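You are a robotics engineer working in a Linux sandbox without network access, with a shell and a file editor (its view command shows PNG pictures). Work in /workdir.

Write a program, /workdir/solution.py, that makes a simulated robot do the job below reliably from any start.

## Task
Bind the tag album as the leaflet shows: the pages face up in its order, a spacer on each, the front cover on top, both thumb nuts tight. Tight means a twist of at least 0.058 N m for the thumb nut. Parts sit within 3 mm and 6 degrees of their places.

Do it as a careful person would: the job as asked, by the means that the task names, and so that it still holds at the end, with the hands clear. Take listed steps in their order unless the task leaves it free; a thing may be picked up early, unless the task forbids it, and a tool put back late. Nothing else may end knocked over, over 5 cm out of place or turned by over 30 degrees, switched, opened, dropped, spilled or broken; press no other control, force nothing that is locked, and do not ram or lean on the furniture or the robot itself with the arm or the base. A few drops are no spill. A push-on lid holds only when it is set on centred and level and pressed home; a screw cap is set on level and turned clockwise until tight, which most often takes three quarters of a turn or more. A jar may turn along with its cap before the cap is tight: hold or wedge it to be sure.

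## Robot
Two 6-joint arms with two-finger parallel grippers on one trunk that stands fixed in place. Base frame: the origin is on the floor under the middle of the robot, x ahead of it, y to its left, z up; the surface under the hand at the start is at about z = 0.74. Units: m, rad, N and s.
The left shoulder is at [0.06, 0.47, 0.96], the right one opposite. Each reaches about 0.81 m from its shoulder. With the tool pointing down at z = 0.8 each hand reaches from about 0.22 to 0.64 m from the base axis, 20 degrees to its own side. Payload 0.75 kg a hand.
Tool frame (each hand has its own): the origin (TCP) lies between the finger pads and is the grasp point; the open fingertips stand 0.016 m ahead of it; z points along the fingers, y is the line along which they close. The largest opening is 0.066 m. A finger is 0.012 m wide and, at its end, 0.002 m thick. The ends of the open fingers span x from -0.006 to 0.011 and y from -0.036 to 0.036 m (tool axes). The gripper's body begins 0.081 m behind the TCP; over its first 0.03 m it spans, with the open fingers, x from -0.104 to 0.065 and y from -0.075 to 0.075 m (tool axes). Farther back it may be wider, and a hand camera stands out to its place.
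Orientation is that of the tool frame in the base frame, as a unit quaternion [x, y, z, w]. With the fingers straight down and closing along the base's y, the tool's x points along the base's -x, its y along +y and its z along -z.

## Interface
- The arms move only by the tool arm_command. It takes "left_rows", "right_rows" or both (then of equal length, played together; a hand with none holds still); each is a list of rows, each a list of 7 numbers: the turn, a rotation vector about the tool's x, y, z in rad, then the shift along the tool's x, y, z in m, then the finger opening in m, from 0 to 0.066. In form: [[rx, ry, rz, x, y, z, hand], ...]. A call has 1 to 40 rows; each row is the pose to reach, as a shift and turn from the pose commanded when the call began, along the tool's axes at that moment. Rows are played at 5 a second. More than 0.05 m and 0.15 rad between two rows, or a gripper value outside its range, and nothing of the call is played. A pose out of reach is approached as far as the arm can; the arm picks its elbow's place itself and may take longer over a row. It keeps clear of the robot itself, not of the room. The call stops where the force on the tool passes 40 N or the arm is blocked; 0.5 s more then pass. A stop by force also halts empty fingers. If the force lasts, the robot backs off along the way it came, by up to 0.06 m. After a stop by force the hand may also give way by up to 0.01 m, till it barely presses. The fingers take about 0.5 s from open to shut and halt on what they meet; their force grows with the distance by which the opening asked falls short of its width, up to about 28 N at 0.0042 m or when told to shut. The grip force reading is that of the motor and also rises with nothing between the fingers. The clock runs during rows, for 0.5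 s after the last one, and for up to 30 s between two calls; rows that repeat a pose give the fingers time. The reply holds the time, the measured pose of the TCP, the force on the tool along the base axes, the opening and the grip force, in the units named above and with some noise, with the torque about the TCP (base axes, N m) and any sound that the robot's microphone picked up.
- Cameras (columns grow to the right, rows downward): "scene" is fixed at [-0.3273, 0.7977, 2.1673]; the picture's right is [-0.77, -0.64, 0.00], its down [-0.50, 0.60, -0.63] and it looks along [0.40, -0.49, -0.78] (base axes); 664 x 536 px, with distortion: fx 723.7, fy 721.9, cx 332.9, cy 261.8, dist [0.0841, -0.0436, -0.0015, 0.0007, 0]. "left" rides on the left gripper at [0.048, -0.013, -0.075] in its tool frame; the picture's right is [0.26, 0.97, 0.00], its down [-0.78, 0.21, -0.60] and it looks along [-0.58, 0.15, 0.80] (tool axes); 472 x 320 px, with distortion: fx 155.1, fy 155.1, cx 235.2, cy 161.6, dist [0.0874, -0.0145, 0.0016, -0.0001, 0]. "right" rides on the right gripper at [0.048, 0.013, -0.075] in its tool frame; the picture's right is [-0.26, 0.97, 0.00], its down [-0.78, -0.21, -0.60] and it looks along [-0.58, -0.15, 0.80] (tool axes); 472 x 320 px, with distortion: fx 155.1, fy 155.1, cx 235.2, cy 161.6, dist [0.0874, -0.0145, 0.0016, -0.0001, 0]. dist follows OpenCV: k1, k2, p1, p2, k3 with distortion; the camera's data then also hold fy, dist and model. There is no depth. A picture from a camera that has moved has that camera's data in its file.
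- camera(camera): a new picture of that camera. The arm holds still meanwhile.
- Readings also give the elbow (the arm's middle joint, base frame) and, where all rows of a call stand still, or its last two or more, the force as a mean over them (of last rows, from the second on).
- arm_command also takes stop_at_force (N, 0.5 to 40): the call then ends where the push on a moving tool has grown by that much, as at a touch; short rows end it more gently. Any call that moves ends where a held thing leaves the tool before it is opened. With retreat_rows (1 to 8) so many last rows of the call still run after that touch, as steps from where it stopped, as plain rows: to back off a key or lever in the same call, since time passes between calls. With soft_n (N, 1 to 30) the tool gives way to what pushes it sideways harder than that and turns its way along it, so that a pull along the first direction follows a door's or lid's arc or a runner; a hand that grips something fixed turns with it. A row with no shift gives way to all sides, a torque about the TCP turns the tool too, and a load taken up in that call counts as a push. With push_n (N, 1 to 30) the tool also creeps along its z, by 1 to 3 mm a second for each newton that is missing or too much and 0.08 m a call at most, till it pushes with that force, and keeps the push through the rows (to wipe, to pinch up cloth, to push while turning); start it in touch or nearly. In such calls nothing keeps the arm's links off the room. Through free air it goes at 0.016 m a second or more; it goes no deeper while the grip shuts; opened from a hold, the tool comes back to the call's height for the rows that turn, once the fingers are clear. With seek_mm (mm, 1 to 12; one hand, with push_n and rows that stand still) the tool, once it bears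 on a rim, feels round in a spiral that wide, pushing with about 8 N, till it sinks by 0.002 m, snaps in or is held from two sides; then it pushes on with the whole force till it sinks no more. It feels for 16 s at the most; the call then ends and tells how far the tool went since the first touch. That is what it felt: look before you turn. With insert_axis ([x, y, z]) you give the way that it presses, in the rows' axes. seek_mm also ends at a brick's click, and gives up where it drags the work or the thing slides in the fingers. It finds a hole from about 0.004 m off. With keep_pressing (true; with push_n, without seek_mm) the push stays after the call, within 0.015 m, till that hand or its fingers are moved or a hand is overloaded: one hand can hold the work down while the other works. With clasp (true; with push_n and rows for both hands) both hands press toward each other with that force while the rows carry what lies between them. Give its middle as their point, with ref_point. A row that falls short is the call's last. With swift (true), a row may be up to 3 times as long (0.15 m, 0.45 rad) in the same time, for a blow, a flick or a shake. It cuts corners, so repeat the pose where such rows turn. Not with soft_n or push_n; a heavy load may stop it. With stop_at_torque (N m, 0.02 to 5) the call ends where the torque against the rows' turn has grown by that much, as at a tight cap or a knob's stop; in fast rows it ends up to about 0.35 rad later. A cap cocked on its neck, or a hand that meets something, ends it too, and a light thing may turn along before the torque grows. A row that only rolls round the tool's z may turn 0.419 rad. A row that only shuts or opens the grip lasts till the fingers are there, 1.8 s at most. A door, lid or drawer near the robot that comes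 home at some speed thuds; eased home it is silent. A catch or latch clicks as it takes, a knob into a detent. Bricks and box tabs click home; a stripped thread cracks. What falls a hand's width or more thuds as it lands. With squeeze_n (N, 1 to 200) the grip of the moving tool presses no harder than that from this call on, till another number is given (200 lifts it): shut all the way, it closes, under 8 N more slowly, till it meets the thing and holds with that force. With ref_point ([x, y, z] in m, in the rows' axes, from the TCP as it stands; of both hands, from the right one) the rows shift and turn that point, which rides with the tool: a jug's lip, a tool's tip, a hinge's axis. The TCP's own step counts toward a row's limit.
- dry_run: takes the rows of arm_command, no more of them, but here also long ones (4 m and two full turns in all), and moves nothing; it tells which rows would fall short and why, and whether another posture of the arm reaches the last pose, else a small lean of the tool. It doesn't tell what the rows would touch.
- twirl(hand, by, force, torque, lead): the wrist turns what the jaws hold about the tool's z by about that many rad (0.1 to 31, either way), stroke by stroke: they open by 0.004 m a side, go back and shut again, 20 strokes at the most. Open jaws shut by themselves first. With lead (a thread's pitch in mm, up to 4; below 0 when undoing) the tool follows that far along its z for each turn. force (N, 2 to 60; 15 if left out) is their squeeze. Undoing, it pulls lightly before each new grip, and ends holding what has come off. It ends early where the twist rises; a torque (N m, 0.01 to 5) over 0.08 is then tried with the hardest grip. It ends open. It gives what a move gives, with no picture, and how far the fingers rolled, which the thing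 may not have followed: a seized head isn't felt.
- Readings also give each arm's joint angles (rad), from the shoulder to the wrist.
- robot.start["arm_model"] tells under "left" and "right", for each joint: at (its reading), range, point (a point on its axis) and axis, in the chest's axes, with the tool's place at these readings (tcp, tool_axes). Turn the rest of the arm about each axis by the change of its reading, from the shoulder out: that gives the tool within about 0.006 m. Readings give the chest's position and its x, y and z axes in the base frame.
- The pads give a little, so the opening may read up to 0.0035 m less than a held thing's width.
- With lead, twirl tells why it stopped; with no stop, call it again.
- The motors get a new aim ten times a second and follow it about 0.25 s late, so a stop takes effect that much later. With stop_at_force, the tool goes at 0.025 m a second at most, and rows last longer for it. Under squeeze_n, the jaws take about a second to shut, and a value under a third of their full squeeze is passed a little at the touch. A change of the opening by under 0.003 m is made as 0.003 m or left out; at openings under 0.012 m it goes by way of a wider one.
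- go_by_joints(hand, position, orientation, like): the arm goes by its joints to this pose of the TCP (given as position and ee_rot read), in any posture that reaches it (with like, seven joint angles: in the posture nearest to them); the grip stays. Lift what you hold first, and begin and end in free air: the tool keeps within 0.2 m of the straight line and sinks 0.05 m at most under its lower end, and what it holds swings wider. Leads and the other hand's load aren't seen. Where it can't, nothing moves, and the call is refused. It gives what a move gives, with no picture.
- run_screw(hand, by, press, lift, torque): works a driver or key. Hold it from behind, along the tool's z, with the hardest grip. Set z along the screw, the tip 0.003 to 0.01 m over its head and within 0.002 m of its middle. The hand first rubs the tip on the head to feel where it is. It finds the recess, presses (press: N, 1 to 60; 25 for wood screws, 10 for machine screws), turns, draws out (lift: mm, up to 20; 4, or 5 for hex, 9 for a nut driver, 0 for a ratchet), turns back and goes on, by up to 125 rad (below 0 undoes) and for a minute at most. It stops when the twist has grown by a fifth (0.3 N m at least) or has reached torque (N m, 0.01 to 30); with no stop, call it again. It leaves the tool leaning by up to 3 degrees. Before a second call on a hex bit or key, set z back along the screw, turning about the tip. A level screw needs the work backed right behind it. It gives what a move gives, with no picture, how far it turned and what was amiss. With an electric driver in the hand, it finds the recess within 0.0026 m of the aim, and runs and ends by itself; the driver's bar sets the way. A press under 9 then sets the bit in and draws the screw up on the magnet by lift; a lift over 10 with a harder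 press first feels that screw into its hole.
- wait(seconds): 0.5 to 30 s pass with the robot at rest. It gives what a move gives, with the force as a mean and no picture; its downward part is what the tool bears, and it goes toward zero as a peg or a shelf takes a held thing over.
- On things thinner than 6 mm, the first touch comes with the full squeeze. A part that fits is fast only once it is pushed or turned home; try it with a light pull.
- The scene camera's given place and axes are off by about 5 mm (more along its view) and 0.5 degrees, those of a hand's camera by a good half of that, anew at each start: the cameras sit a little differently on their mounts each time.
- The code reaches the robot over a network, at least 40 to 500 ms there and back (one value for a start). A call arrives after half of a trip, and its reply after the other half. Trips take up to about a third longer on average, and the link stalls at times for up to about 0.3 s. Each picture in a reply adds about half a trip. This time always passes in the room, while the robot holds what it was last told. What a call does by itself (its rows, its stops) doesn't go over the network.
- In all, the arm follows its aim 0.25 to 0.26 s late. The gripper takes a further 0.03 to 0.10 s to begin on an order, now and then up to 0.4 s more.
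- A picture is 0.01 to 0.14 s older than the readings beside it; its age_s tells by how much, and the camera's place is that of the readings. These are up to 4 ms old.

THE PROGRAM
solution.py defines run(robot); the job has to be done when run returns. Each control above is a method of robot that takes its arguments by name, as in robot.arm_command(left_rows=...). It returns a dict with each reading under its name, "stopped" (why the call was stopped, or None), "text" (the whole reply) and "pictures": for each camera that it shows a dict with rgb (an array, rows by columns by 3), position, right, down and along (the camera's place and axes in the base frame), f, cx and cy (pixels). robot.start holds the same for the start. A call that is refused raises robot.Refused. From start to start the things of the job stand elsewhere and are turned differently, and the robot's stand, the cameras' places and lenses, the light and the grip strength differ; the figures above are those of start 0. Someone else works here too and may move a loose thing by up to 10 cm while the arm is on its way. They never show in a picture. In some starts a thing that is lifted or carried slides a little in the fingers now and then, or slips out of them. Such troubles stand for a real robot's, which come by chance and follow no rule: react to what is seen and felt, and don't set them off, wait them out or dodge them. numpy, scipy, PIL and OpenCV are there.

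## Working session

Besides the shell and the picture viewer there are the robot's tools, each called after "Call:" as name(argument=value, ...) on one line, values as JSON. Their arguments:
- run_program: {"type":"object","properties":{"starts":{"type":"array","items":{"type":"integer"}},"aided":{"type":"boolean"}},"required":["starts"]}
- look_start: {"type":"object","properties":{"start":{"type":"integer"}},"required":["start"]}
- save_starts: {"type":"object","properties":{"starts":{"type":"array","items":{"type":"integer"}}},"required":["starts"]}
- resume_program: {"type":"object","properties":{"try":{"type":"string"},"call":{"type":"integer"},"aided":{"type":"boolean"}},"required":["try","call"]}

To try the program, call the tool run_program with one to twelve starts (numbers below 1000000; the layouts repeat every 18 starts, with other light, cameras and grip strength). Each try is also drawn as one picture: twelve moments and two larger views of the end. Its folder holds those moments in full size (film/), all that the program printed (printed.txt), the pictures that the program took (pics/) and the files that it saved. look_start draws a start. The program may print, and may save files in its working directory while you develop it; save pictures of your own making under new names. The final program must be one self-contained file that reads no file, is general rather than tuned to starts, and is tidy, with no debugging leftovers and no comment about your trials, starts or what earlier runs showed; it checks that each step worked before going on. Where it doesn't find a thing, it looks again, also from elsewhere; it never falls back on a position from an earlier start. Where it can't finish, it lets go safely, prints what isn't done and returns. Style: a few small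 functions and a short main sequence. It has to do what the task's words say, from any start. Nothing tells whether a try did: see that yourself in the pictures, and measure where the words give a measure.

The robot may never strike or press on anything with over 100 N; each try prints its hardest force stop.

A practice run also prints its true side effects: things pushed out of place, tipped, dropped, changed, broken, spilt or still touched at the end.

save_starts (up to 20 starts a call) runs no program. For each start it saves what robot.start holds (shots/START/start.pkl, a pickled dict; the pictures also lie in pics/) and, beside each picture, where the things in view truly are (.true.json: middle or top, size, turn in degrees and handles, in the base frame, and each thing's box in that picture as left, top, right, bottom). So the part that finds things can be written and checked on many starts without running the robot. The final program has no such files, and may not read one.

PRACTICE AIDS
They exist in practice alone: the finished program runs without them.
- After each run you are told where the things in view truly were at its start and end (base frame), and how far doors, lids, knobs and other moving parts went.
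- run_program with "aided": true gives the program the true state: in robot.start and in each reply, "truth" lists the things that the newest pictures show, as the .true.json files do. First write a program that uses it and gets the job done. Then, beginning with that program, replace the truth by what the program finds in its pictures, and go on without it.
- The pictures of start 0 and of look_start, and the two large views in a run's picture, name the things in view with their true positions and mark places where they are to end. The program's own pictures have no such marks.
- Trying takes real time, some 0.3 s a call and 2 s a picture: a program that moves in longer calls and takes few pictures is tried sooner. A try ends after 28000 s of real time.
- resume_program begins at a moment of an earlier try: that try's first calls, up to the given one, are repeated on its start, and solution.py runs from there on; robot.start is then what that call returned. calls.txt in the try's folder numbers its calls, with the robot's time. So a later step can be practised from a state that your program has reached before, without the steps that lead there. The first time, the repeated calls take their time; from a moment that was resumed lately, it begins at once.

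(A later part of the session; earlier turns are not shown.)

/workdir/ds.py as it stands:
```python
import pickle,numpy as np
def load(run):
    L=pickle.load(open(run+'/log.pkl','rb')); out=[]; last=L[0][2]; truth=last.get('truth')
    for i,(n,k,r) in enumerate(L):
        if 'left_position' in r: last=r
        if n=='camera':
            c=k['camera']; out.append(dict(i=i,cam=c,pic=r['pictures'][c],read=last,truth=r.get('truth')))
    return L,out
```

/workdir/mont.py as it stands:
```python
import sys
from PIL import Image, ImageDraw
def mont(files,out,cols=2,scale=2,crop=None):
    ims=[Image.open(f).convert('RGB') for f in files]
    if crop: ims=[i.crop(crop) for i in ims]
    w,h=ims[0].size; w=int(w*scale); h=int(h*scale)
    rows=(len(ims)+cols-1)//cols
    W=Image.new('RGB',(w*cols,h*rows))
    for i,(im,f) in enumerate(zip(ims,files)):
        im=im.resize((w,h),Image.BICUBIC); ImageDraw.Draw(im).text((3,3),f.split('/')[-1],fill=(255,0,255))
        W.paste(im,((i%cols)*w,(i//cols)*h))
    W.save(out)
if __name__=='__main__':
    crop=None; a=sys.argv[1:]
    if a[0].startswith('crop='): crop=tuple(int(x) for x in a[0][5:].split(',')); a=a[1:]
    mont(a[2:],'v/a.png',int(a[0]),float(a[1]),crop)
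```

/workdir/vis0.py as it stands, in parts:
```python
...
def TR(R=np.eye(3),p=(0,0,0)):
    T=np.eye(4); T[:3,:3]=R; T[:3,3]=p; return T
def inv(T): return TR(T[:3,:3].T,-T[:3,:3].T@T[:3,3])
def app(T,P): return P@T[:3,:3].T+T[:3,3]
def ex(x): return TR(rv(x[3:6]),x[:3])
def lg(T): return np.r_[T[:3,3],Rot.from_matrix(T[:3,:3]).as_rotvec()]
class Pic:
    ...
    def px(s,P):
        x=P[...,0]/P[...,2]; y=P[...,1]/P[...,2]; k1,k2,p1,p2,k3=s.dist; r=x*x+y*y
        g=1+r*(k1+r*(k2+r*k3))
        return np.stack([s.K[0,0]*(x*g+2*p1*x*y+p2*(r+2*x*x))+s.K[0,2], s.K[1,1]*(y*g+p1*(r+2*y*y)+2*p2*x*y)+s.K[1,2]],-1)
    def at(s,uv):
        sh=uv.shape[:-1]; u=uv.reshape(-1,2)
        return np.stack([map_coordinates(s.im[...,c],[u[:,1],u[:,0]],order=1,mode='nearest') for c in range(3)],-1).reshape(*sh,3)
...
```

```bash
cd /workdir; cat ba.py t10.py; cat solution.py; ls runs; cat shots/0/pics/*scene*.true.json | head -150
```

```text
from ds import *
from vis0 import *
from scipy.optimize import least_squares
np.set_printoptions(precision=2,suppress=True,linewidth=200)
G=dict(page=dict(x0=-10,x1=115,w=29,hy=17,hr=3.5,l0=14,l1=76,lw=23,t=2.5),
       cover=dict(x0=-10,x1=125,w=29,hy=17,hr=3.5,l0=17,l1=122,lw=26,t=3),
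       back=dict(x0=-10,x1=125,w=29,hy=17,hr=3.5,l0=19,l1=121,lw=25,t=3),
       spacer=dict(x0=-9,x1=9,w=29,hy=17,hr=3.5,t=5))
def seg(a,b,n,k,drop):
    a=np.array(a,float);b=np.array(b,float); s=((np.arange(n)+1)/(n+1))[:,None]; d=(b-a)/np.linalg.norm(b-a)
    return np.c_[a+(b-a)*s,np.zeros(n),np.tile([d[1],-d[0],0],(n,1)),np.full(n,k),np.full(n,drop)]
def model(kind,g):
    E=[]; x0,x1,w,t=g['x0'],g['x1'],g['w'],g['t']; n=6 if kind=='spacer' else 30
    xe=x1 if kind in('page','spacer') else 18; n=n if kind in('page','spacer') else 10
    E+=[seg((x0,-w),(xe,-w),n,0,t),seg((xe,w),(x0,w),n,0,t),seg((x0,w),(x0,-w),16,0,t)]
    if kind=='page': E+=[seg((x1,14),(x1,w),3,0,t),seg((x1,-w),(x1,-14),3,0,t)]
    elif kind=='spacer': E+=[seg((x1,-w),(x1,w),16,0,t)]
    if kind!='back':
        a=np.arange(12)*np.pi/6
        for s in(-1,1): E.append(np.c_[g['hr']*np.cos(a),s*g['hy']+g['hr']*np.sin(a),0*a,-np.cos(a),-np.sin(a),0*a,0*a,0*a])
    if kind!='spacer':
        c=[(g['l0'],-g['lw']),(g['l1'],-g['lw']),(g['l1'],g['lw']),(g['l0'],g['lw'])]
        E+=[seg(c[i],c[(i+1)%4],(22,14)[i%2],1,0) for i in range(4)]
    E=np.vstack(E); E[:,:3]*=1e-3; E[:,7]*=1e-3; return E
def place(E,T):
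    eye=inv(T)[:3,3]; P=E[:,:3].copy(); side=((eye-P)*E[:,3:6]).sum(1)>0
    P[side,2]-=E[side,7]; return P,side&(E[:,7]>0)
def chroma(c):
    l=np.log(c+8); m=l.mean(-1,keepdims=True); return np.concatenate([l-m,m*0.12],-1)
def measure(p,E,T,reach):
    P,side=place(E,T); tan=np.cross([0,0,1],E[:,3:6])
    uv=p.px(app(T,P)); d=p.px(app(T,P+tan*1e-4))-uv; d/=np.linalg.norm(d,axis=1)[:,None]
    n=np.c_[d[:,1],-d[:,0]]; n*=np.sign(((p.px(app(T,P+E[:,3:6]*1e-4))-uv)*n).sum(1))[:,None]
    t=np.arange(-reach-2.5,reach+2.51,0.5)
    I=sum(p.at(uv[:,None]+n[:,None]*t[None,:,None]+d[:,None]*o) for o in(-0.7,0.7))/2
    ins=p.at(p.px(app(T,E[:,:3]-E[:,3:6]*np.where(E[:,6]==1,0.004,0.0018)[:,None])))
    C=chroma(I); ref=np.zeros((len(E),4))
    for k in np.unique(E[:,6]): ref[E[:,6]==k]=np.median(chroma(ins[E[:,6]==k]),0)
    m=np.exp(-((C-ref[:,None])**2).sum(-1)/(2*0.11**2))
    idx=np.arange(5,len(t)-5)
    sc=sum(m[:,idx-k]-m[:,idx+k] for k in(1,2,3))/3*np.exp(-0.5*(t[idx]/(reach+1))**2)
    b=idx[sc.argmax(1)]; r=np.arange(len(E)); best=sc.max(1)
    g=np.linalg.norm(I[:,2:]-I[:,:-2],axis=-1); g=np.pad(g,((0,0),(1,1)))
    w=b[:,None]+np.arange(-2,3); b=w[r,g[r[:,None],w].argmax(1)]
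    W=I[r[:,None],b[:,None]+np.arange(-3,4)]; dc=W[:,0]-W[:,-1]
    a=((W-W[:,-1:])*dc[:,None]).sum(-1)/((dc**2).sum(-1)[:,None]+1e-6)
    off=t[b]-1.5+0.5*(a.sum(1)-0.5)
    ok=(best>0.25)&(np.linalg.norm(dc,axis=1)>12)&(uv>3).all(1)&(uv<np.array(p.im.shape[1::-1])-4).all(1)&(np.minimum(W[:,0].max(1),255)>35)&((W[:,-1].max(1)>45)|(np.abs(E[:,3:5]).min(1)>0.01))
    return uv+n*off[:,None],n,ok,side
def fit(p,E,T,reaches=(10,6,3,2,2)):
    for reach in reaches:
        m,n,ok,side=measure(p,E,T,reach); P=place(E,T)[0]
        f=lambda x:np.r_[((p.px(app(T@ex(x),P))-m)*n).sum(1)[ok],x/np.array([.01]*3+[.05]*3)*0.3]
        s=least_squares(f,np.zeros(6),loss='cauchy',f_scale=max(0.3,reach/6),x_scale=[1e-3]*3+[1e-2]*3); T=T@ex(s.x)
    r=s.fun[:-6]
    return T,dict(m=m,n=n,ok=ok,side=side,rms=np.median(np.abs(r)) if len(r) else 9,good=(np.abs(r)<0.6).sum()/len(E))
KIND={'album page':'page','front cover':'cover','back cover':'back','spine spacer':'spacer'}
def tp(t):
    k=KIND[t['name']]; return TR(rv([0,0,np.radians(t['yaw'])]),[*t['centre'][:2],t['foot_top_z'][0]+G[k]['t']*1e-3])@TR(p=[0 if k=='spacer' else -0.0575,0,0])
if __name__=='__main__':
    L,D=load('runs/004_start4'); TT=[t for t in L[0][2]['truth'] if t['name'] in KIND]
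    obs=[]
    for j,d in enumerate(D):
        p=Pic(d['pic']); h=d['cam']; tool=TR(Rot.from_quat(d['read'][h+'_ee_rot']).as_matrix(),d['read'][h+'_position'])
        Tc=tool@TR(rv([0,0,{'left':-0.09,'right':-0.04}[h]]))@inv(tool)@p.T
        for i,t in enumerate(TT):
            k=KIND[t['name']]; T=inv(Tc)@tp(t)
            if np.linalg.norm((inv(tool)@tp(t))[:2,3])>0.07: continue
            T,info=fit(p,model(k,G[k]),T)
            if info['good']>0.5: obs.append((j,i,k,T,info))
            else: print('bad',j,k,info['good'])
    print(len(obs))
    for k in G:
        O=[o for o in obs if o[2]==k]; names=[a for a in G[k] if a not in('w','t') and not(k in('back','cover') and a=='x1') and not(k=='back' and a in('hy','hr','x0')) and not (k=='spacer' and a=='x0')]
        pics=[Pic(D[o[0]]['pic']) for o in O]
        for it in range(3):
            from scipy.sparse import lil_matrix
            def f(x):
                g=dict(G[k]); g.update(zip(names,x[:len(names)]))
                if k=='spacer': g['x0']=-g['x1']
                E=model(k,g); out=[]
                for a,(o,p) in enumerate(zip(O,pics)):
                    T=o[3]@ex(x[len(names)+6*a:][:6]*[1e-3,1e-3,1e-3,1e-2,1e-2,1e-2]); I=o[4]
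                    out.append(((p.px(app(T,place(E,o[3])[0]))-I['m'])*I['n']).sum(1)*I['ok']*np.where(I['side'],0.2 if k!='spacer' else 1,1))
                return np.concatenate(out)
            n=len(model(k,G[k])); S=lil_matrix((n*len(O),len(names)+6*len(O))); S[:,:len(names)]=1
            for a in range(len(O)): S[a*n:(a+1)*n,len(names)+6*a:len(names)+6*a+6]=1
            s=least_squares(f,np.r_[[G[k][a] for a in names],np.zeros(6*len(O))],loss='cauchy',f_scale=0.3,jac_sparsity=S,max_nfev=30)
            G[k].update(zip(names,s.x[:len(names)]))
            if k=='spacer': G[k]['x0']=-G[k]['x1']
            O=[(o[0],o[1],k,*fit(p,model(k,G[k]),o[3]@ex(s.x[len(names)+6*a:][:6]*[1e-3,1e-3,1e-3,1e-2,1e-2,1e-2]),(2,2))) for a,(o,p) in enumerate(zip(O,pics))]
        print(k,len(O),{a:round(float(b),2) for a,b in G[k].items()},np.median([o[4]['rms'] for o in O]),np.median([o[4]['good'] for o in O]))
        obs=[o for o in obs if o[2]!=k]+O
    pickle.dump((G,obs),open('ba.pkl','wb'))
from ba import *
import glob,os
from scipy.sparse import lil_matrix
S=sorted(int(os.path.basename(s)) for s in glob.glob('shots/*'))
P=[]
for s in S:
    d=pickle.load(open(f'shots/{s}/start.pkl','rb'))
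    for h in('left','right'):
        p=Pic(d['pictures'][h]); M=inv(TR(Rot.from_quat(d[h+'_ee_rot']).as_matrix(),d[h+'_position']))@p.T
        P.append((s,h,p,M))
MM={h:np.mean([lg(x[3]) for x in P if x[1]==h],0) for h in('left','right')}
for h in MM: print(h,np.round(MM[h],5).tolist(),np.std([lg(x[3]) for x in P if x[1]==h],0)*1e3)
def fm(g):
    xa,xb,ya,ax,ay,bx=g; out=[];t=np.linspace(0.1,1,10)[:,None]; u=np.linspace(.25,.75,6)[:,None]
    for s in(-1,1):
        A=np.array([xa,s*ya,16]); B=np.array([xb,s*33,16]); A0=np.array([xa,s*33,16])
        dA=np.array([ax,s*ay,-1]); dB=np.array([bx,0,-1])
        out+=[np.c_[A+dA*t*20,np.tile(dA,(10,1)),np.full(10,s)],np.c_[B+dB*t*20,np.tile(-dB,(10,1)),np.full(10,s)],np.c_[B+(A0-B)*u,np.tile([1,0,0],(6,1)),np.full(6,s)]]
    E=np.vstack(out); E[:,:3]*=1e-3; return E
def geo(p,E,M):
    T=inv(M); uv=p.px(app(T,E[:,:3])); d=p.px(app(T,E[:,:3]+E[:,3:6]*1e-4))-uv; d/=np.linalg.norm(d,axis=1)[:,None]
    return uv,np.c_[d[:,1],-d[:,0]]*-E[:,6:7]
g=np.array([5,-5,35,0.2,0.4,-0.2]); X=np.zeros((len(P),6)); meas=[]
def lum(p,uv): return p.at(uv).mean(-1)
for i,(s,h,p,_) in enumerate(P):
    E=fm(g); uv,n=geo(p,E,ex(MM[h])); sh=np.stack(np.meshgrid(np.arange(-22,23),np.arange(-22,23)),-1).reshape(-1,1,2); m=uv.copy()
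    for sg in(-1,1):
        k=E[:,6]==sg; sc=(np.log(lum(p,uv[k]+sh+n[k]*2)+20)-np.log(lum(p,uv[k]+sh-n[k]*2)+20)).sum(1); m[k]+=sh[sc.argmax(),0]
    X[i]=least_squares(lambda x:np.r_[(geo(p,E,ex(x)@ex(MM[h]))[0]-m).ravel(),x/([.003]*3+[.003]*3)],np.zeros(6)).x
mount=lambda x,h:TR(p=x[:3])@ex(MM[h])@ex(np.r_[0,0,0,x[3:]])
for i in range(len(P)): X[i,:3]=(ex(X[i])@ex(MM[P[i][1]]))[:3,3]-MM[P[i][1]][:3]; X[i,3:]=0
for reach in(5,3,2,2):
    meas=[]
    for i,(s,h,p,_) in enumerate(P):
        uv,n=geo(p,fm(g),mount(X[i],h)); t=np.arange(-reach-2,reach+2.1,.25); I=lum(p,uv[:,None]+n[:,None]*t[:,None]); G_=I[:,6:]-I[:,:-6]; w=np.maximum(G_-0.5*G_.max(1,keepdims=True),0)
        meas.append((uv+n*((w*t[3:-3]).sum(1)/(w.sum(1)+1e-6))[:,None],n,G_.max(1)>25))
    def f(x):
        E=fm(x[:6]); return np.concatenate([np.r_[((geo(p,E,mount(x[6+6*i:][:6],h))[0]-meas[i][0])*meas[i][1]).sum(1)*meas[i][2],x[6+6*i:][:6]/([.003]*3+[.005]*3)*0.3] for i,(s,h,p,_) in enumerate(P)])
    n=58; Sp=lil_matrix((n*len(P),6+6*len(P))); Sp[:,:6]=1
    for a in range(len(P)): Sp[a*n:(a+1)*n,6+6*a:12+6*a]=1
    r=least_squares(f,np.r_[g,X.ravel()],jac_sparsity=Sp,loss='soft_l1',f_scale=0.5,x_scale=np.r_[1,1,1,.1,.1,.1,[.002]*X.size],max_nfev=40); g=r.x[:6]; X=r.x[6:].reshape(-1,6)
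    print(g,np.median(np.abs(r.fun)),'mean',X.mean(0)*1e3,'std',X.std(0)*1e3,'max',np.abs(X).max(0)*1e3)
print([(P[i][:2],X[i]*1e3) for i in range(len(P)) if P[i][0]==4]); print(np.sort(np.abs(r.fun.reshape(len(P),-1)).mean(1))[-5:])
for h in MM: print(h,X[[x[1]==h for x in P]].mean(0)*1e3)
import numpy as np, sys
sys.path.insert(0,'/workdir')
from dev import Logged
from ctl import *
def run(robot):
    robot=Logged(robot)
    rng=np.random.default_rng(1)
    T=robot.start['truth']
    A={h:Arm(robot,h) for h in('left','right')}
    def look(h,p,R):
        a=A[h]; a.move(p,R); robot.camera(camera=h)
    bc=[t for t in T if t['name']=='back cover'][0]
    A['right'].move([0.3,-0.3,1.0],down(0))
    for h,sg in(('left',1),('right',-1)):
        a=A[h]
        pages=sorted([t for t in T if t['name'] in('album page','front cover') and t['centre'][1]*sg>0],key=lambda t:t['centre'][0])
        sp=sorted([t for t in T if t['name'] in('spine spacer','thumb nut') and t['centre'][1]*sg>0],key=lambda t:t['centre'][0])
        for t in pages:
            c=np.array(t['centre']); y=np.radians(t['yaw']); u=np.array([np.cos(y),np.sin(y),0])
            look(h,c-u*0.05+[0,0,0.09],down(y))
            look(h,c-u*0.05+[0,0,0.035],down(y))
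            look(h,c-u*0.02+[0,0,0.035],down(y))
            look(h,c+[0,0,0.05],down(y+0.7*sg))
            look(h,c+[-0.02,0,0.05],down(y+1.5))
        for t in sp:
            c=np.array(t['centre']); y=-np.pi/2
            look(h,c+[0,0,0.04],down(y))
            look(h,c+[0,0,0.04],down(y+0.8))
        a.move(a.p+[0,0,0.08],a.R)
        c=np.array(bc['centre']); y=np.radians(bc['yaw']); u=np.array([np.cos(y),np.sin(y),0])
        c=c-u*0.057; c[2]=0.83
        if h=='right': c=c+u*0.03
        a.move(c+[0,0,0.03],down(y))
        look(h,c,down(y))
        for d in ([0,-0.01,0],[0,-0.02,0],[0,-0.01,0],[0,0,0],[0.01,0,0],[0,0,0],[-0.01,0,0],[0,0,0],[0,0,0.01],[0,0,0]):
            look(h,c+d,down(y))
        for d in ([0.03,0,0],[0,0,0],[-0.03,0,0],[0,0,0],[0,0.03,0],[0,0,0],[0,-0.03,0],[0,0,0],[0,0,0.05],[0,0,0],[0,0,-0.05],[0,0,0]):
            look(h,c,rv(d)@down(y))
        for dy in (0.6,1.2,1.8,2.4,3.0):
            look(h,c+u*0.03,down(y+dy))
        a.move([0.3,0.3*sg,1.0],down(0))
    robot.save()
002_start0
003_start4
004_start11
004_start4
{"time_s": 0.0, "things": [{"name": "back cover", "centre": [0.538, 0.015, 0.767], "size": [0.135, 0.058, 0.054], "yaw": -88.0, "tilt": 0, "foot_top_z": [0.74, 0.794], "box": [241, 254, 273, 285]}, {"name": "album page", "centre": [0.561, 0.307, 0.76], "size": [0.135, 0.058, 0.007], "yaw": -87.0, "tilt": 0, "foot_top_z": [0.756, 0.763], "box": [144, 303, 200, 355]}, {"name": "spine spacer", "centre": [0.369, 0.165, 0.758], "size": [0.018, 0.058, 0.005], "yaw": -87.0, "tilt": 0, "foot_top_z": [0.756, 0.761]}, {"name": "album page", "centre": [0.375, -0.33, 0.76], "size": [0.135, 0.058, 0.007], "yaw": -90.0, "tilt": 0, "foot_top_z": [0.756, 0.763], "box": [376, 193, 422, 231]}, {"name": "spine spacer", "centre": [0.469, 0.171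, 0.758], "size": [0.018, 0.058, 0.005], "yaw": -87.0, "tilt": 0, "foot_top_z": [0.756, 0.761], "box": [232, 302, 247, 318]}, {"name": "album page", "centre": [0.362, 0.295, 0.76], "size": [0.135, 0.058, 0.007], "yaw": -87.0, "tilt": 0, "foot_top_z": [0.756, 0.763], "box": [209, 350, 259, 401]}, {"name": "spine spacer", "centre": [0.569, 0.177, 0.758], "size": [0.018, 0.058, 0.005], "yaw": -87.0, "tilt": 0, "foot_top_z": [0.756, 0.761], "box": [200, 283, 223, 300]}, {"name": "album page", "centre": [0.475, -0.33, 0.76], "size": [0.135, 0.058, 0.007], "yaw": -90.0, "tilt": 0, "foot_top_z": [0.756, 0.763], "box": [347, 179, 392, 213]}, {"name": "spine spacer", "centre": [0.375, -0.2, 0.758], "size": [0.018, 0.058, 0.005], "yaw": -90.0, "tilt": 0, "foot_top_z": [0.756, 0.761], "box": [359, 232, 381, 247]}, {"name": "album page", "centre": [0.462, 0.301, 0.76], "size": [0.135, 0.058, 0.007], "yaw": -87.0, "tilt": 0, "foot_top_z": [0.756, 0.763], "box": [176, 325, 235, 378]}, {"name": "spine spacer", "centre": [0.475, -0.2, 0.758], "size": [0.018, 0.058, 0.005], "yaw": -90.0, "tilt": 0, "foot_top_z": [0.756, 0.761], "box": [330, 214, 351, 228]}, {"name": "front cover", "centre": [0.575, -0.33, 0.757], "size": [0.135, 0.058, 0.003], "yaw": -90.0, "tilt": 0, "foot_top_z": [0.756, 0.759], "box": [318, 160, 359, 196]}, {"name": "thumb nut", "centre": [0.55, -0.205, 0.755], "size": [0.018, 0.018, 0.014], "yaw": 90.0, "tilt": 0, "foot_top_z": [0.748, 0.761], "box": [316, 204, 323, 211]}, {"name": "thumb nut", "centre": [0.602, -0.205, 0.755], "size": [0.018, 0.018, 0.014], "yaw": 90.0, "tilt": 0, "foot_top_z": [0.748, 0.761]}, {"name": "page board", "centre": [0.464, 0.266, 0.748], "size": [0.24, 0.3, 0.016], "yaw": -87.0, "tilt": 0, "foot_top_z": [0.74, 0.756], "box": [132, 279, 263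, 416]}, {"name": "cover board", "centre": [0.475, -0.295, 0.748], "size": [0.24, 0.3, 0.016], "yaw": -90.0, "tilt": 0, "foot_top_z": [0.74, 0.756], "box": [310, 156, 434, 259]}]}
```

View /workdir/start0/pics/000_scene.png

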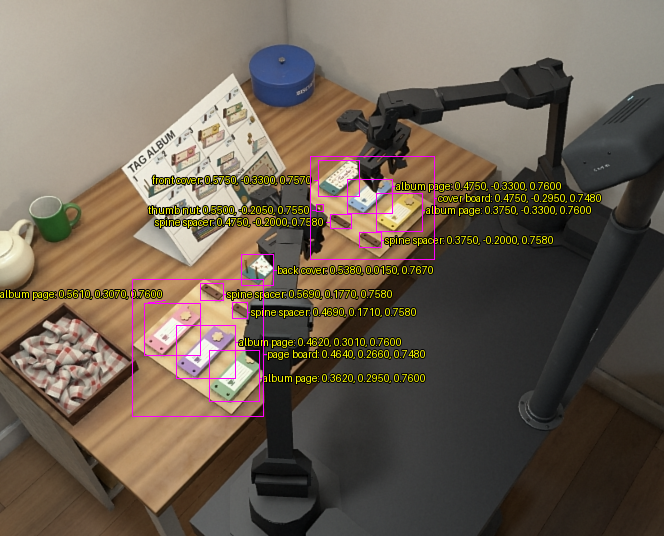

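```bash
cd /workdir; ls runs/004_start4 runs/004_start4/pics | head -40; python3 mont.py 2 2 shots/0/pics/*left.png shots/0/pics/*right.png shots/4/pics/*left.png shots/4/pics/*right.png; ls shots/0/pics
```

```text
runs/004_start4:
calls.txt
film
film.png
log.pkl
pics
printed.txt
solution.py

runs/004_start4/pics:
000_left.json
000_left.png
000_right.json
000_right.png
000_scene.json
000_scene.png
004_left.json
004_left.png
006_left.json
006_left.png
008_left.json
008_left.png
011_left.json
011_left.png
013_left.json
013_left.png
016_left.json
016_left.png
018_left.json
018_left.png
020_left.json
020_left.png
022_left.json
022_left.png
025_left.json
025_left.png
028_left.json
028_left.png
030_left.json
030_left.png
000_left.json
000_left.png
000_left.true.json
000_right.json
000_right.png
000_right.true.json
000_scene.json
000_scene.png
000_scene.true.json
```

View /workdir/v/a.png

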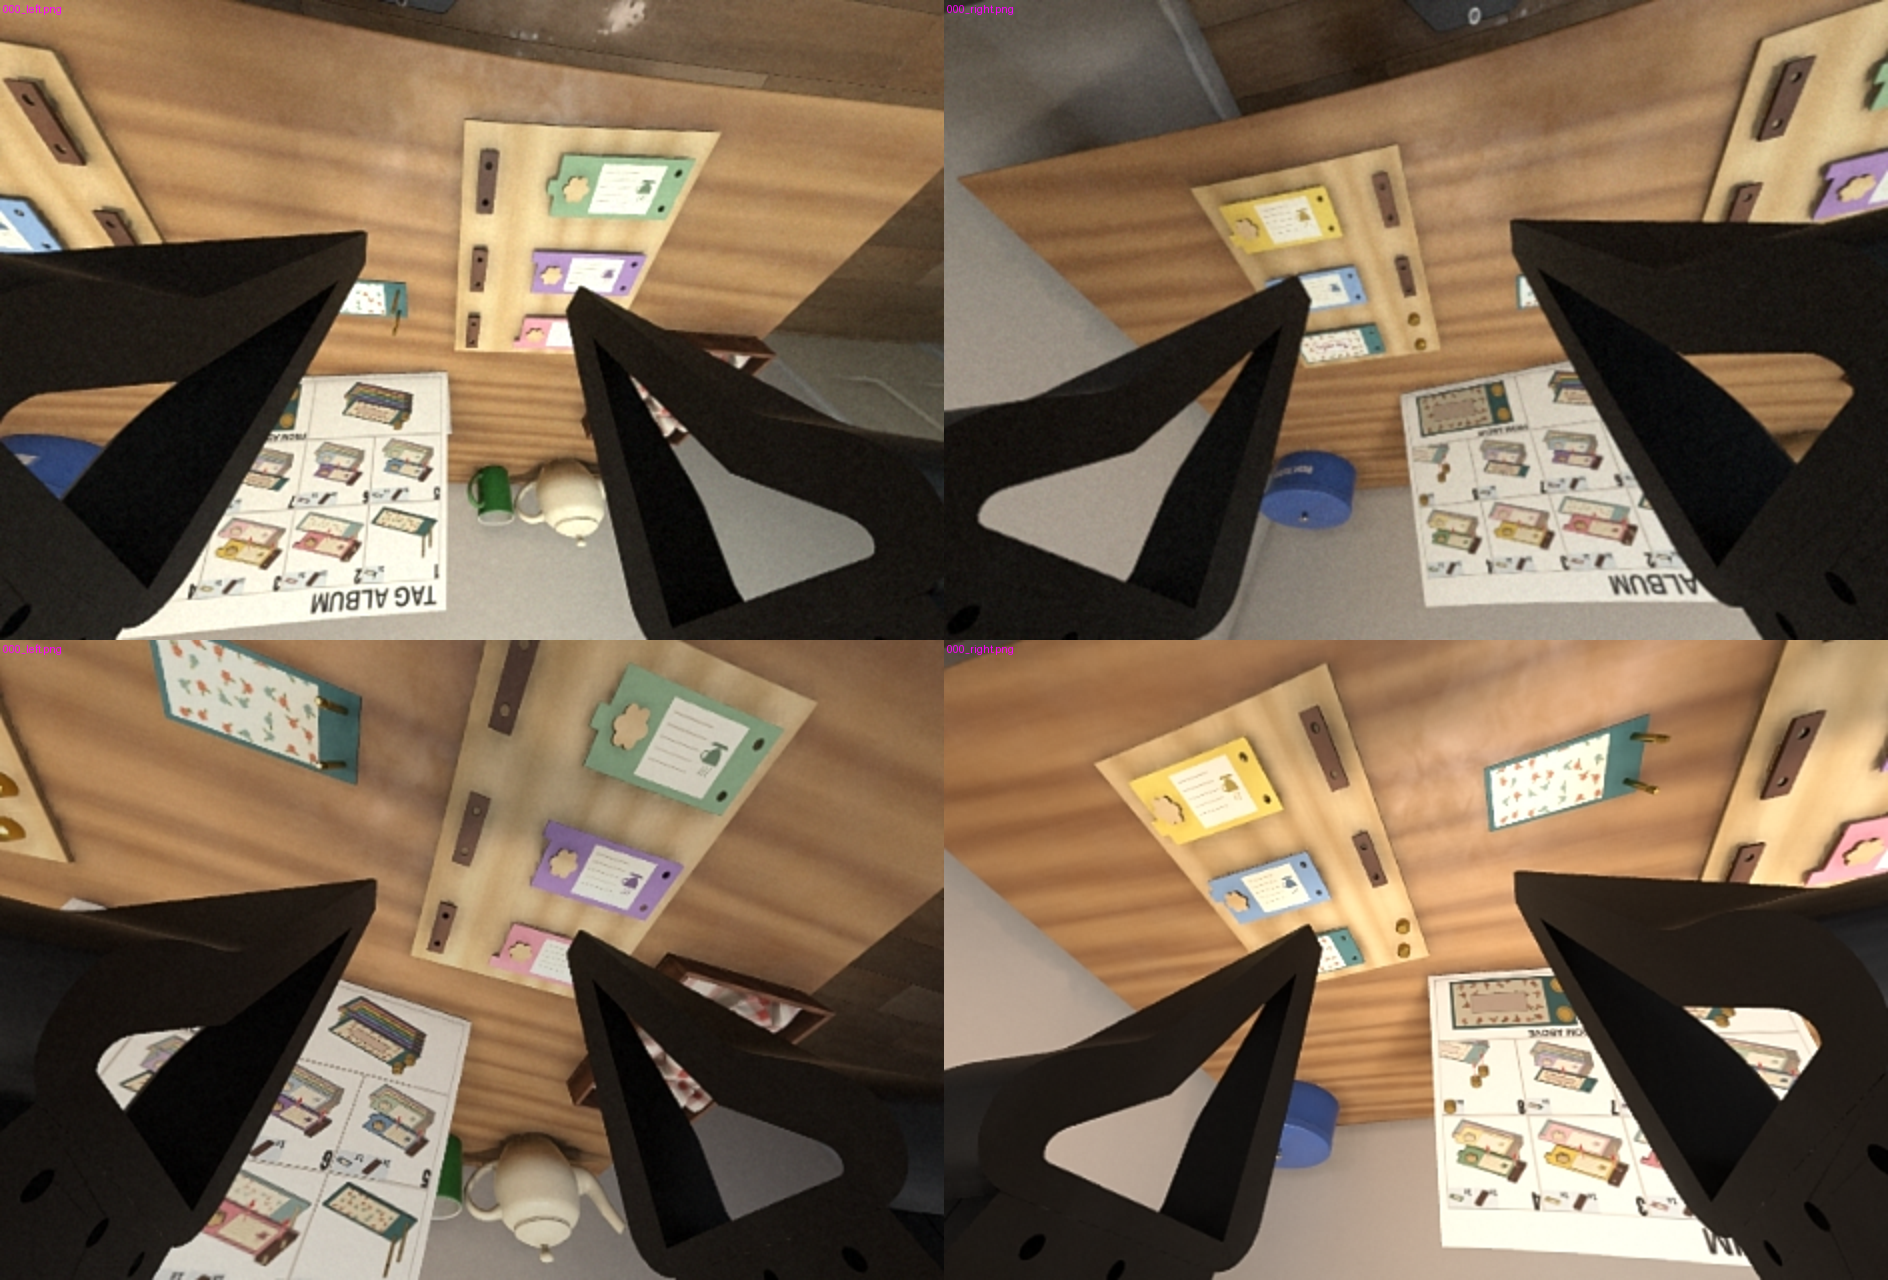

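```bash
cd /workdir; cat > t12.py <<'E'
from ba import *
d=pickle.load(open('shots/4/start.pkl','rb'))
MM={'left':[0.04815,-0.0128,-0.07374,-0.54379,-0.41782,1.26464],'right':[0.04827,0.01282,-0.07469,-0.44763,-0.58255,1.75949]}
def fm(g):
    xa,xb,ya,ax,ay,bx=g; out=[];t=np.linspace(0.1,1,10)[:,None]; u=np.linspace(.25,.75,6)[:,None]
    for s in(-1,1):
        A=np.array([xa,s*ya,16]); B=np.array([xb,s*33,16]); A0=np.array([xa,s*33,16])
        dA=np.array([ax,s*ay,-1]); dB=np.array([bx,0,-1])
        out+=[np.c_[A+dA*t*20,np.tile(dA,(10,1)),np.full(10,s)],np.c_[B+dB*t*20,np.tile(-dB,(10,1)),np.full(10,s)],np.c_[B+(A0-B)*u,np.tile([1,0,0],(6,1)),np.full(6,s)]]
    E=np.vstack(out); E[:,:3]*=1e-3; return E
def geo(p,E,M):
    T=inv(M); uv=p.px(app(T,E[:,:3])); d=p.px(app(T,E[:,:3]+E[:,3:6]*1e-4))-uv; d/=np.linalg.norm(d,axis=1)[:,None]
    return uv,np.c_[d[:,1],-d[:,0]]*-E[:,6:7]
g=np.array([5,-5,35,0.2,0.4,-0.2]); ims=[]
for h in MM:
    p=Pic(d['pictures'][h]); uv,n=geo(p,fm(g),ex(np.array(MM[h])))
    im=cv2.resize((255*(p.rgb/255)**0.6).astype(np.uint8),None,fx=5,fy=5,interpolation=cv2.INTER_CUBIC)
    for a,b in zip(uv,n):
        cv2.line(im,tuple(((a+.5)*5).astype(int)),tuple(((a+.5+b*3)*5).astype(int)),(255,0,0),1); cv2.circle(im,tuple(((a+.5)*5).astype(int)),2,(0,255,0),-1)
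    ims.append(im[400:1100,400:2000])
cv2.imwrite('v/a.png',np.vstack(ims)[...,::-1])
E
python3 t12.py
```

```text
(no output)
```

View /workdir/v/a.png

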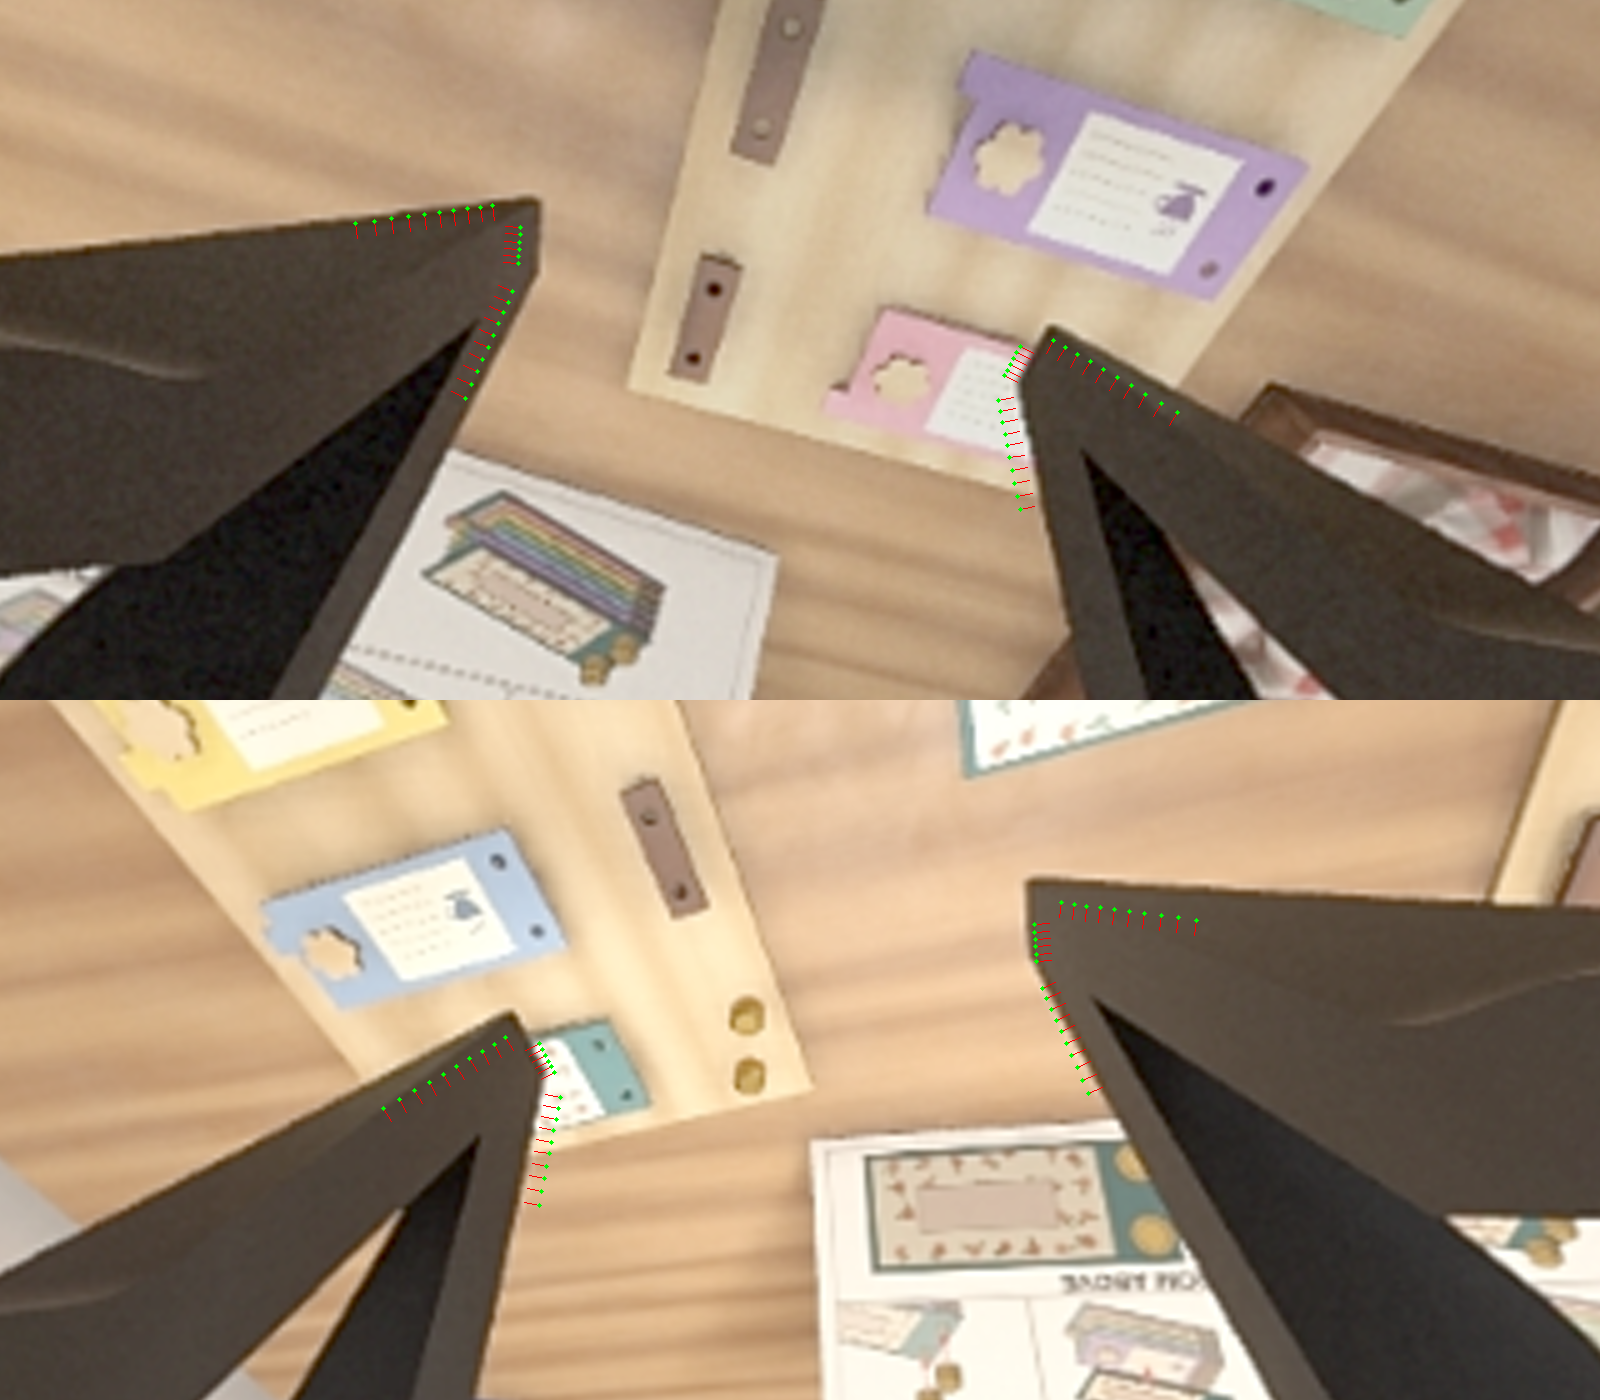

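```bash
cd /workdir; sed -i 's/\*-E\[:,6:7\]/*E[:,6:7]/; s/dA\*t\*20/dA*t*30/; s/dB\*t\*20/dB*t*35/' t10.py; time python3 t10.py
```

```text
left [0.04815, -0.0128, -0.07374, -0.54379, -0.41782, 1.26464] [0.49 0.41 0.16 1.51 1.51 1.13]
right [0.04827, 0.01282, -0.07469, -0.44763, -0.58255, 1.75949] [0.51 0.36 0.15 1.71 1.3  1.05]
[10.25 -0.98 29.58  0.25  0.26 -0.17] 0.11533790889640269 mean [-0.06  0.24 -0.12  3.85  1.44 -0.09] std [ 2.13  2.58  3.22  5.99 16.12 15.03] max [ 6.06  4.76  9.84 18.16 36.63 26.26]
[ 9.69 -1.13 30.9   0.26  0.25 -0.17] 0.11114049253112745 mean [-0.06  0.21 -0.1   3.94  1.72 -0.2 ] std [ 2.18  2.8   3.18  5.83 18.08 12.8 ] max [ 6.11  5.04  9.63 20.08 36.06 22.7 ]
[ 9.71 -1.11 30.77  0.26  0.25 -0.17] 0.1127676170288762 mean [-0.06  0.21 -0.11  3.96  1.77 -0.15] std [ 2.16  2.8   3.19  5.75 18.17 12.97] max [ 6.05  5.1   9.68 18.22 35.79 22.84]
[ 9.72 -1.11 30.7   0.26  0.25 -0.17] 0.11292127495044077 mean [-0.06  0.21 -0.1   3.97  1.71 -0.13] std [ 2.16  2.79  3.19  5.8  18.13 12.97] max [ 6.06  5.14  9.68 18.54 35.3  22.98]
[((4, 'left'), array([  2.16,   0.24,  -1.26,   7.58, -19.66, -12.79])), ((4, 'right'), array([ 0.14, -1.45, -0.65,  9.97, 16.43, 15.61]))]
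[0.25 0.26 0.26 0.27 0.35]
left [  0.03   2.54  -0.18   4.21 -15.63 -12.51]
right [-0.15 -2.11 -0.03  3.72 19.05 12.24]
real	0m15.520s
user	0m15.532s
sys	0m0.147s
```

```bash
cd /workdir; cat > t10.py <<'E'
from ba import *
import glob,os
from scipy.sparse import lil_matrix
S=sorted(int(os.path.basename(s)) for s in glob.glob('shots/*'))
P=[]
for s in S:
    d=pickle.load(open(f'shots/{s}/start.pkl','rb'))
    for h in('left','right'):
        p=Pic(d['pictures'][h]); M=inv(TR(Rot.from_quat(d[h+'_ee_rot']).as_matrix(),d[h+'_position']))@p.T
        P.append((s,h,p,M))
MM={h:np.mean([lg(x[3]) for x in P if x[1]==h],0) for h in('left','right')}
def fm(g):
    out=[];t=np.linspace(0.08,1,10)[:,None]; u=np.linspace(.25,.75,6)[:,None]
    for s in(-1,1):
        m=np.array([1,s,1])
        for a,b,w in((np.r_[g[0:2],14],np.r_[g[2:4],-14],t),(np.r_[g[6:8],-20],np.r_[g[4:6],14],1.08-t),(np.r_[-5,g[8:10]],np.r_[5,g[10:12]],u)):
            out.append(np.c_[(a+(b-a)*w)*m,np.tile((b-a)*m/np.linalg.norm(b-a),(len(w),1)),np.full(len(w),s)])
    E=np.vstack(out); E[:,:3]*=1e-3; return E
def geo(p,E,M):
    T=inv(M); uv=p.px(app(T,E[:,:3])); d=p.px(app(T,E[:,:3]+E[:,3:6]*1e-4))-uv; d/=np.linalg.norm(d,axis=1)[:,None]
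    return uv,np.c_[d[:,1],-d[:,0]]*E[:,6:7]
g=np.array([6,35.5,12,46,-5.5,33,-12,33,33,16,33,16.]); X=np.zeros((len(P),7)); meas=[]
def lum(p,uv): return p.at(uv).mean(-1)
mount=lambda x,h:TR(p=x[:3])@ex(MM[h])@ex(np.r_[0,0,0,x[3:6]])
for i,(s,h,p,_) in enumerate(P):
    E=fm(g); uv,n=geo(p,E,ex(MM[h])); sh=np.stack(np.meshgrid(np.arange(-16,17),np.arange(-16,17)),-1).reshape(-1,1,2); m=uv.copy()
    for sg in(-1,1):
        k=E[:,6]==sg; sc=(np.log(lum(p,uv[k]+sh+n[k]*2)+20)-np.log(lum(p,uv[k]+sh-n[k]*2)+20)).sum(1); m[k]+=sh[sc.argmax(),0]
    X[i,:6]=least_squares(lambda x:np.r_[(geo(p,E,mount(x,h))[0]-m).ravel(),x/([.003]*3+[.001]*3)],np.zeros(6)).x
NG=12
for reach in(5,3,2,2):
    meas=[]
    for i,(s,h,p,_) in enumerate(P):
        uv,n=geo(p,fm(g),mount(X[i],h)); t=np.arange(-reach-2,reach+2.1,.25); I=lum(p,uv[:,None]+n[:,None]*t[:,None]); G_=I[:,6:]-I[:,:-6]; w=np.maximum(G_-0.5*G_.max(1,keepdims=True),0)
        meas.append((uv+n*((w*t[3:-3]).sum(1)/(w.sum(1)+1e-6))[:,None],n,G_.max(1)>25))
    def f(x):
        E=fm(x[:NG]); return np.concatenate([np.r_[(((geo(p,E,mount(x[NG+7*i:][:6],h))[0]-meas[i][0])*meas[i][1]).sum(1)-x[NG+7*i+6]*100)*meas[i][2],x[NG+7*i:][:7]/([.002]*3+[.005]*3+[.002])*0.3] for i,(s,h,p,_) in enumerate(P)])
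    n=59; Sp=lil_matrix((n*len(P),NG+7*len(P))); Sp[:,:NG]=1
    for a in range(len(P)): Sp[a*n:(a+1)*n,NG+7*a:NG+7+7*a]=1
    r=least_squares(f,np.r_[g,X.ravel()],jac_sparsity=Sp,loss='soft_l1',f_scale=0.5,x_scale=np.r_[[1]*NG,[.002]*X.size],max_nfev=60); g=r.x[:NG]; X=r.x[NG:].reshape(-1,7)
    print(g,np.median(np.abs(r.fun)),'\nmean',X.mean(0)*1e3,'std',X.std(0)*1e3,'max',np.abs(X).max(0)*1e3)
print([(P[i][:2],X[i]*1e3) for i in range(len(P)) if P[i][0]==4]); print(np.sort(np.abs(r.fun.reshape(len(P),-1)).mean(1))[-5:])
for h in MM: print(h,X[[x[1]==h for x in P]].mean(0)*1e3, r.fun.reshape(len(P),-1)[[x[1]==h for x in P]].mean(0))
E
time python3 t10.py
```

```text
[ 9.98 31.23 15.85 42.58  2.78 30.85 -8.57 33.6  30.51  8.81 30.87  9.64] 0.0835979943386185 
mean [-0.41  0.34 -0.16 -0.44  0.34 -0.35  0.07] std [2.38 1.93 3.01 3.28 3.2  3.63 1.15] max [ 6.7   7.47  9.47 17.3  10.81  7.45  4.57]
[10.23 31.39 16.14 42.74  4.75 30.14 -8.28 33.49 31.53  1.93 29.99 10.98] 0.11932328690895616 
mean [-0.13  0.27  0.02 -0.21  1.08 -0.13  0.03] std [2.41 2.03 2.85 2.85 2.16 3.16 1.13] max [6.54 7.71 9.16 9.99 6.2  6.94 3.58]
[ 9.95 32.32 15.95 43.38  3.66 30.81 -8.49 33.56 32.52 -3.78 30.15 13.64] 0.11221527717012142 
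mean [-0.12  0.28  0.01 -0.22  1.07 -0.24 -0.04] std [2.37 2.02 2.7  3.01 1.87 3.11 0.7 ] max [6.46 7.95 8.62 8.37 5.06 6.7  2.59]
[10.09 31.97 15.97 43.32  4.93 30.15 -8.48 33.57 32.59 -9.34 29.98 14.84] 0.10438645148173584 
mean [-0.12  0.29  0.02 -0.21  0.85 -0.3  -0.04] std [2.34 2.05 2.63 2.79 1.98 3.22 0.59] max [6.4  7.89 8.36 7.84 5.98 7.26 1.45]
[((4, 'left'), array([ 2.35, -1.19, -0.67, -0.35, -0.65,  2.62, -0.43])), ((4, 'right'), array([ 0.25, -0.05, -0.46,  2.91, -1.97,  1.71,  0.06]))]
[0.29 0.31 0.31 0.33 0.37]
left [ 0.03  1.27 -0.09 -0.33  1.41  0.19  0.03] [-0.1   0.   -0.02  0.03  0.01 -0.01  0.    0.04 -0.04 -0.02  2.13 -0.02 -0.3  -0.21 -0.15 -0.07 -0.04  0.02  0.07  0.04  0.03 -0.02 -0.02 -0.03 -0.04  0.07  0.15  0.04 -0.18 -0.01 -0.03 -0.02 -0.07
 -0.   -0.06 -0.11  2.64  0.25 -0.48 -0.35 -0.16 -0.12 -0.08 -0.04  0.07  0.04  0.09  0.04 -0.07 -0.09 -0.11  0.09  0.    0.19 -0.01 -0.02  0.08  0.01  0.  ]
right [-0.27 -0.69  0.14 -0.09  0.29 -0.8  -0.12] [-0.04 -0.03  0.01 -0.09  0.01 -0.01 -0.01  0.02 -0.01  0.    2.7   0.19 -0.42 -0.36 -0.26 -0.22 -0.19  0.02  0.14  0.28  0.   -0.02 -0.08 -0.06 -0.02  0.14 -0.04 -0.   -0.06 -0.01  0.05  0.03 -0.03
  0.04  0.   -0.03  2.1  -0.03 -0.28 -0.24 -0.2  -0.11 -0.02  0.05  0.14  0.2  -0.02 -0.01 -0.01 -0.02 -0.03  0.03 -0.04 -0.1   0.02 -0.01  0.02 -0.05 -0.02]
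real	0m31.355s
user	0m31.369s
sys	0m0.164s
```

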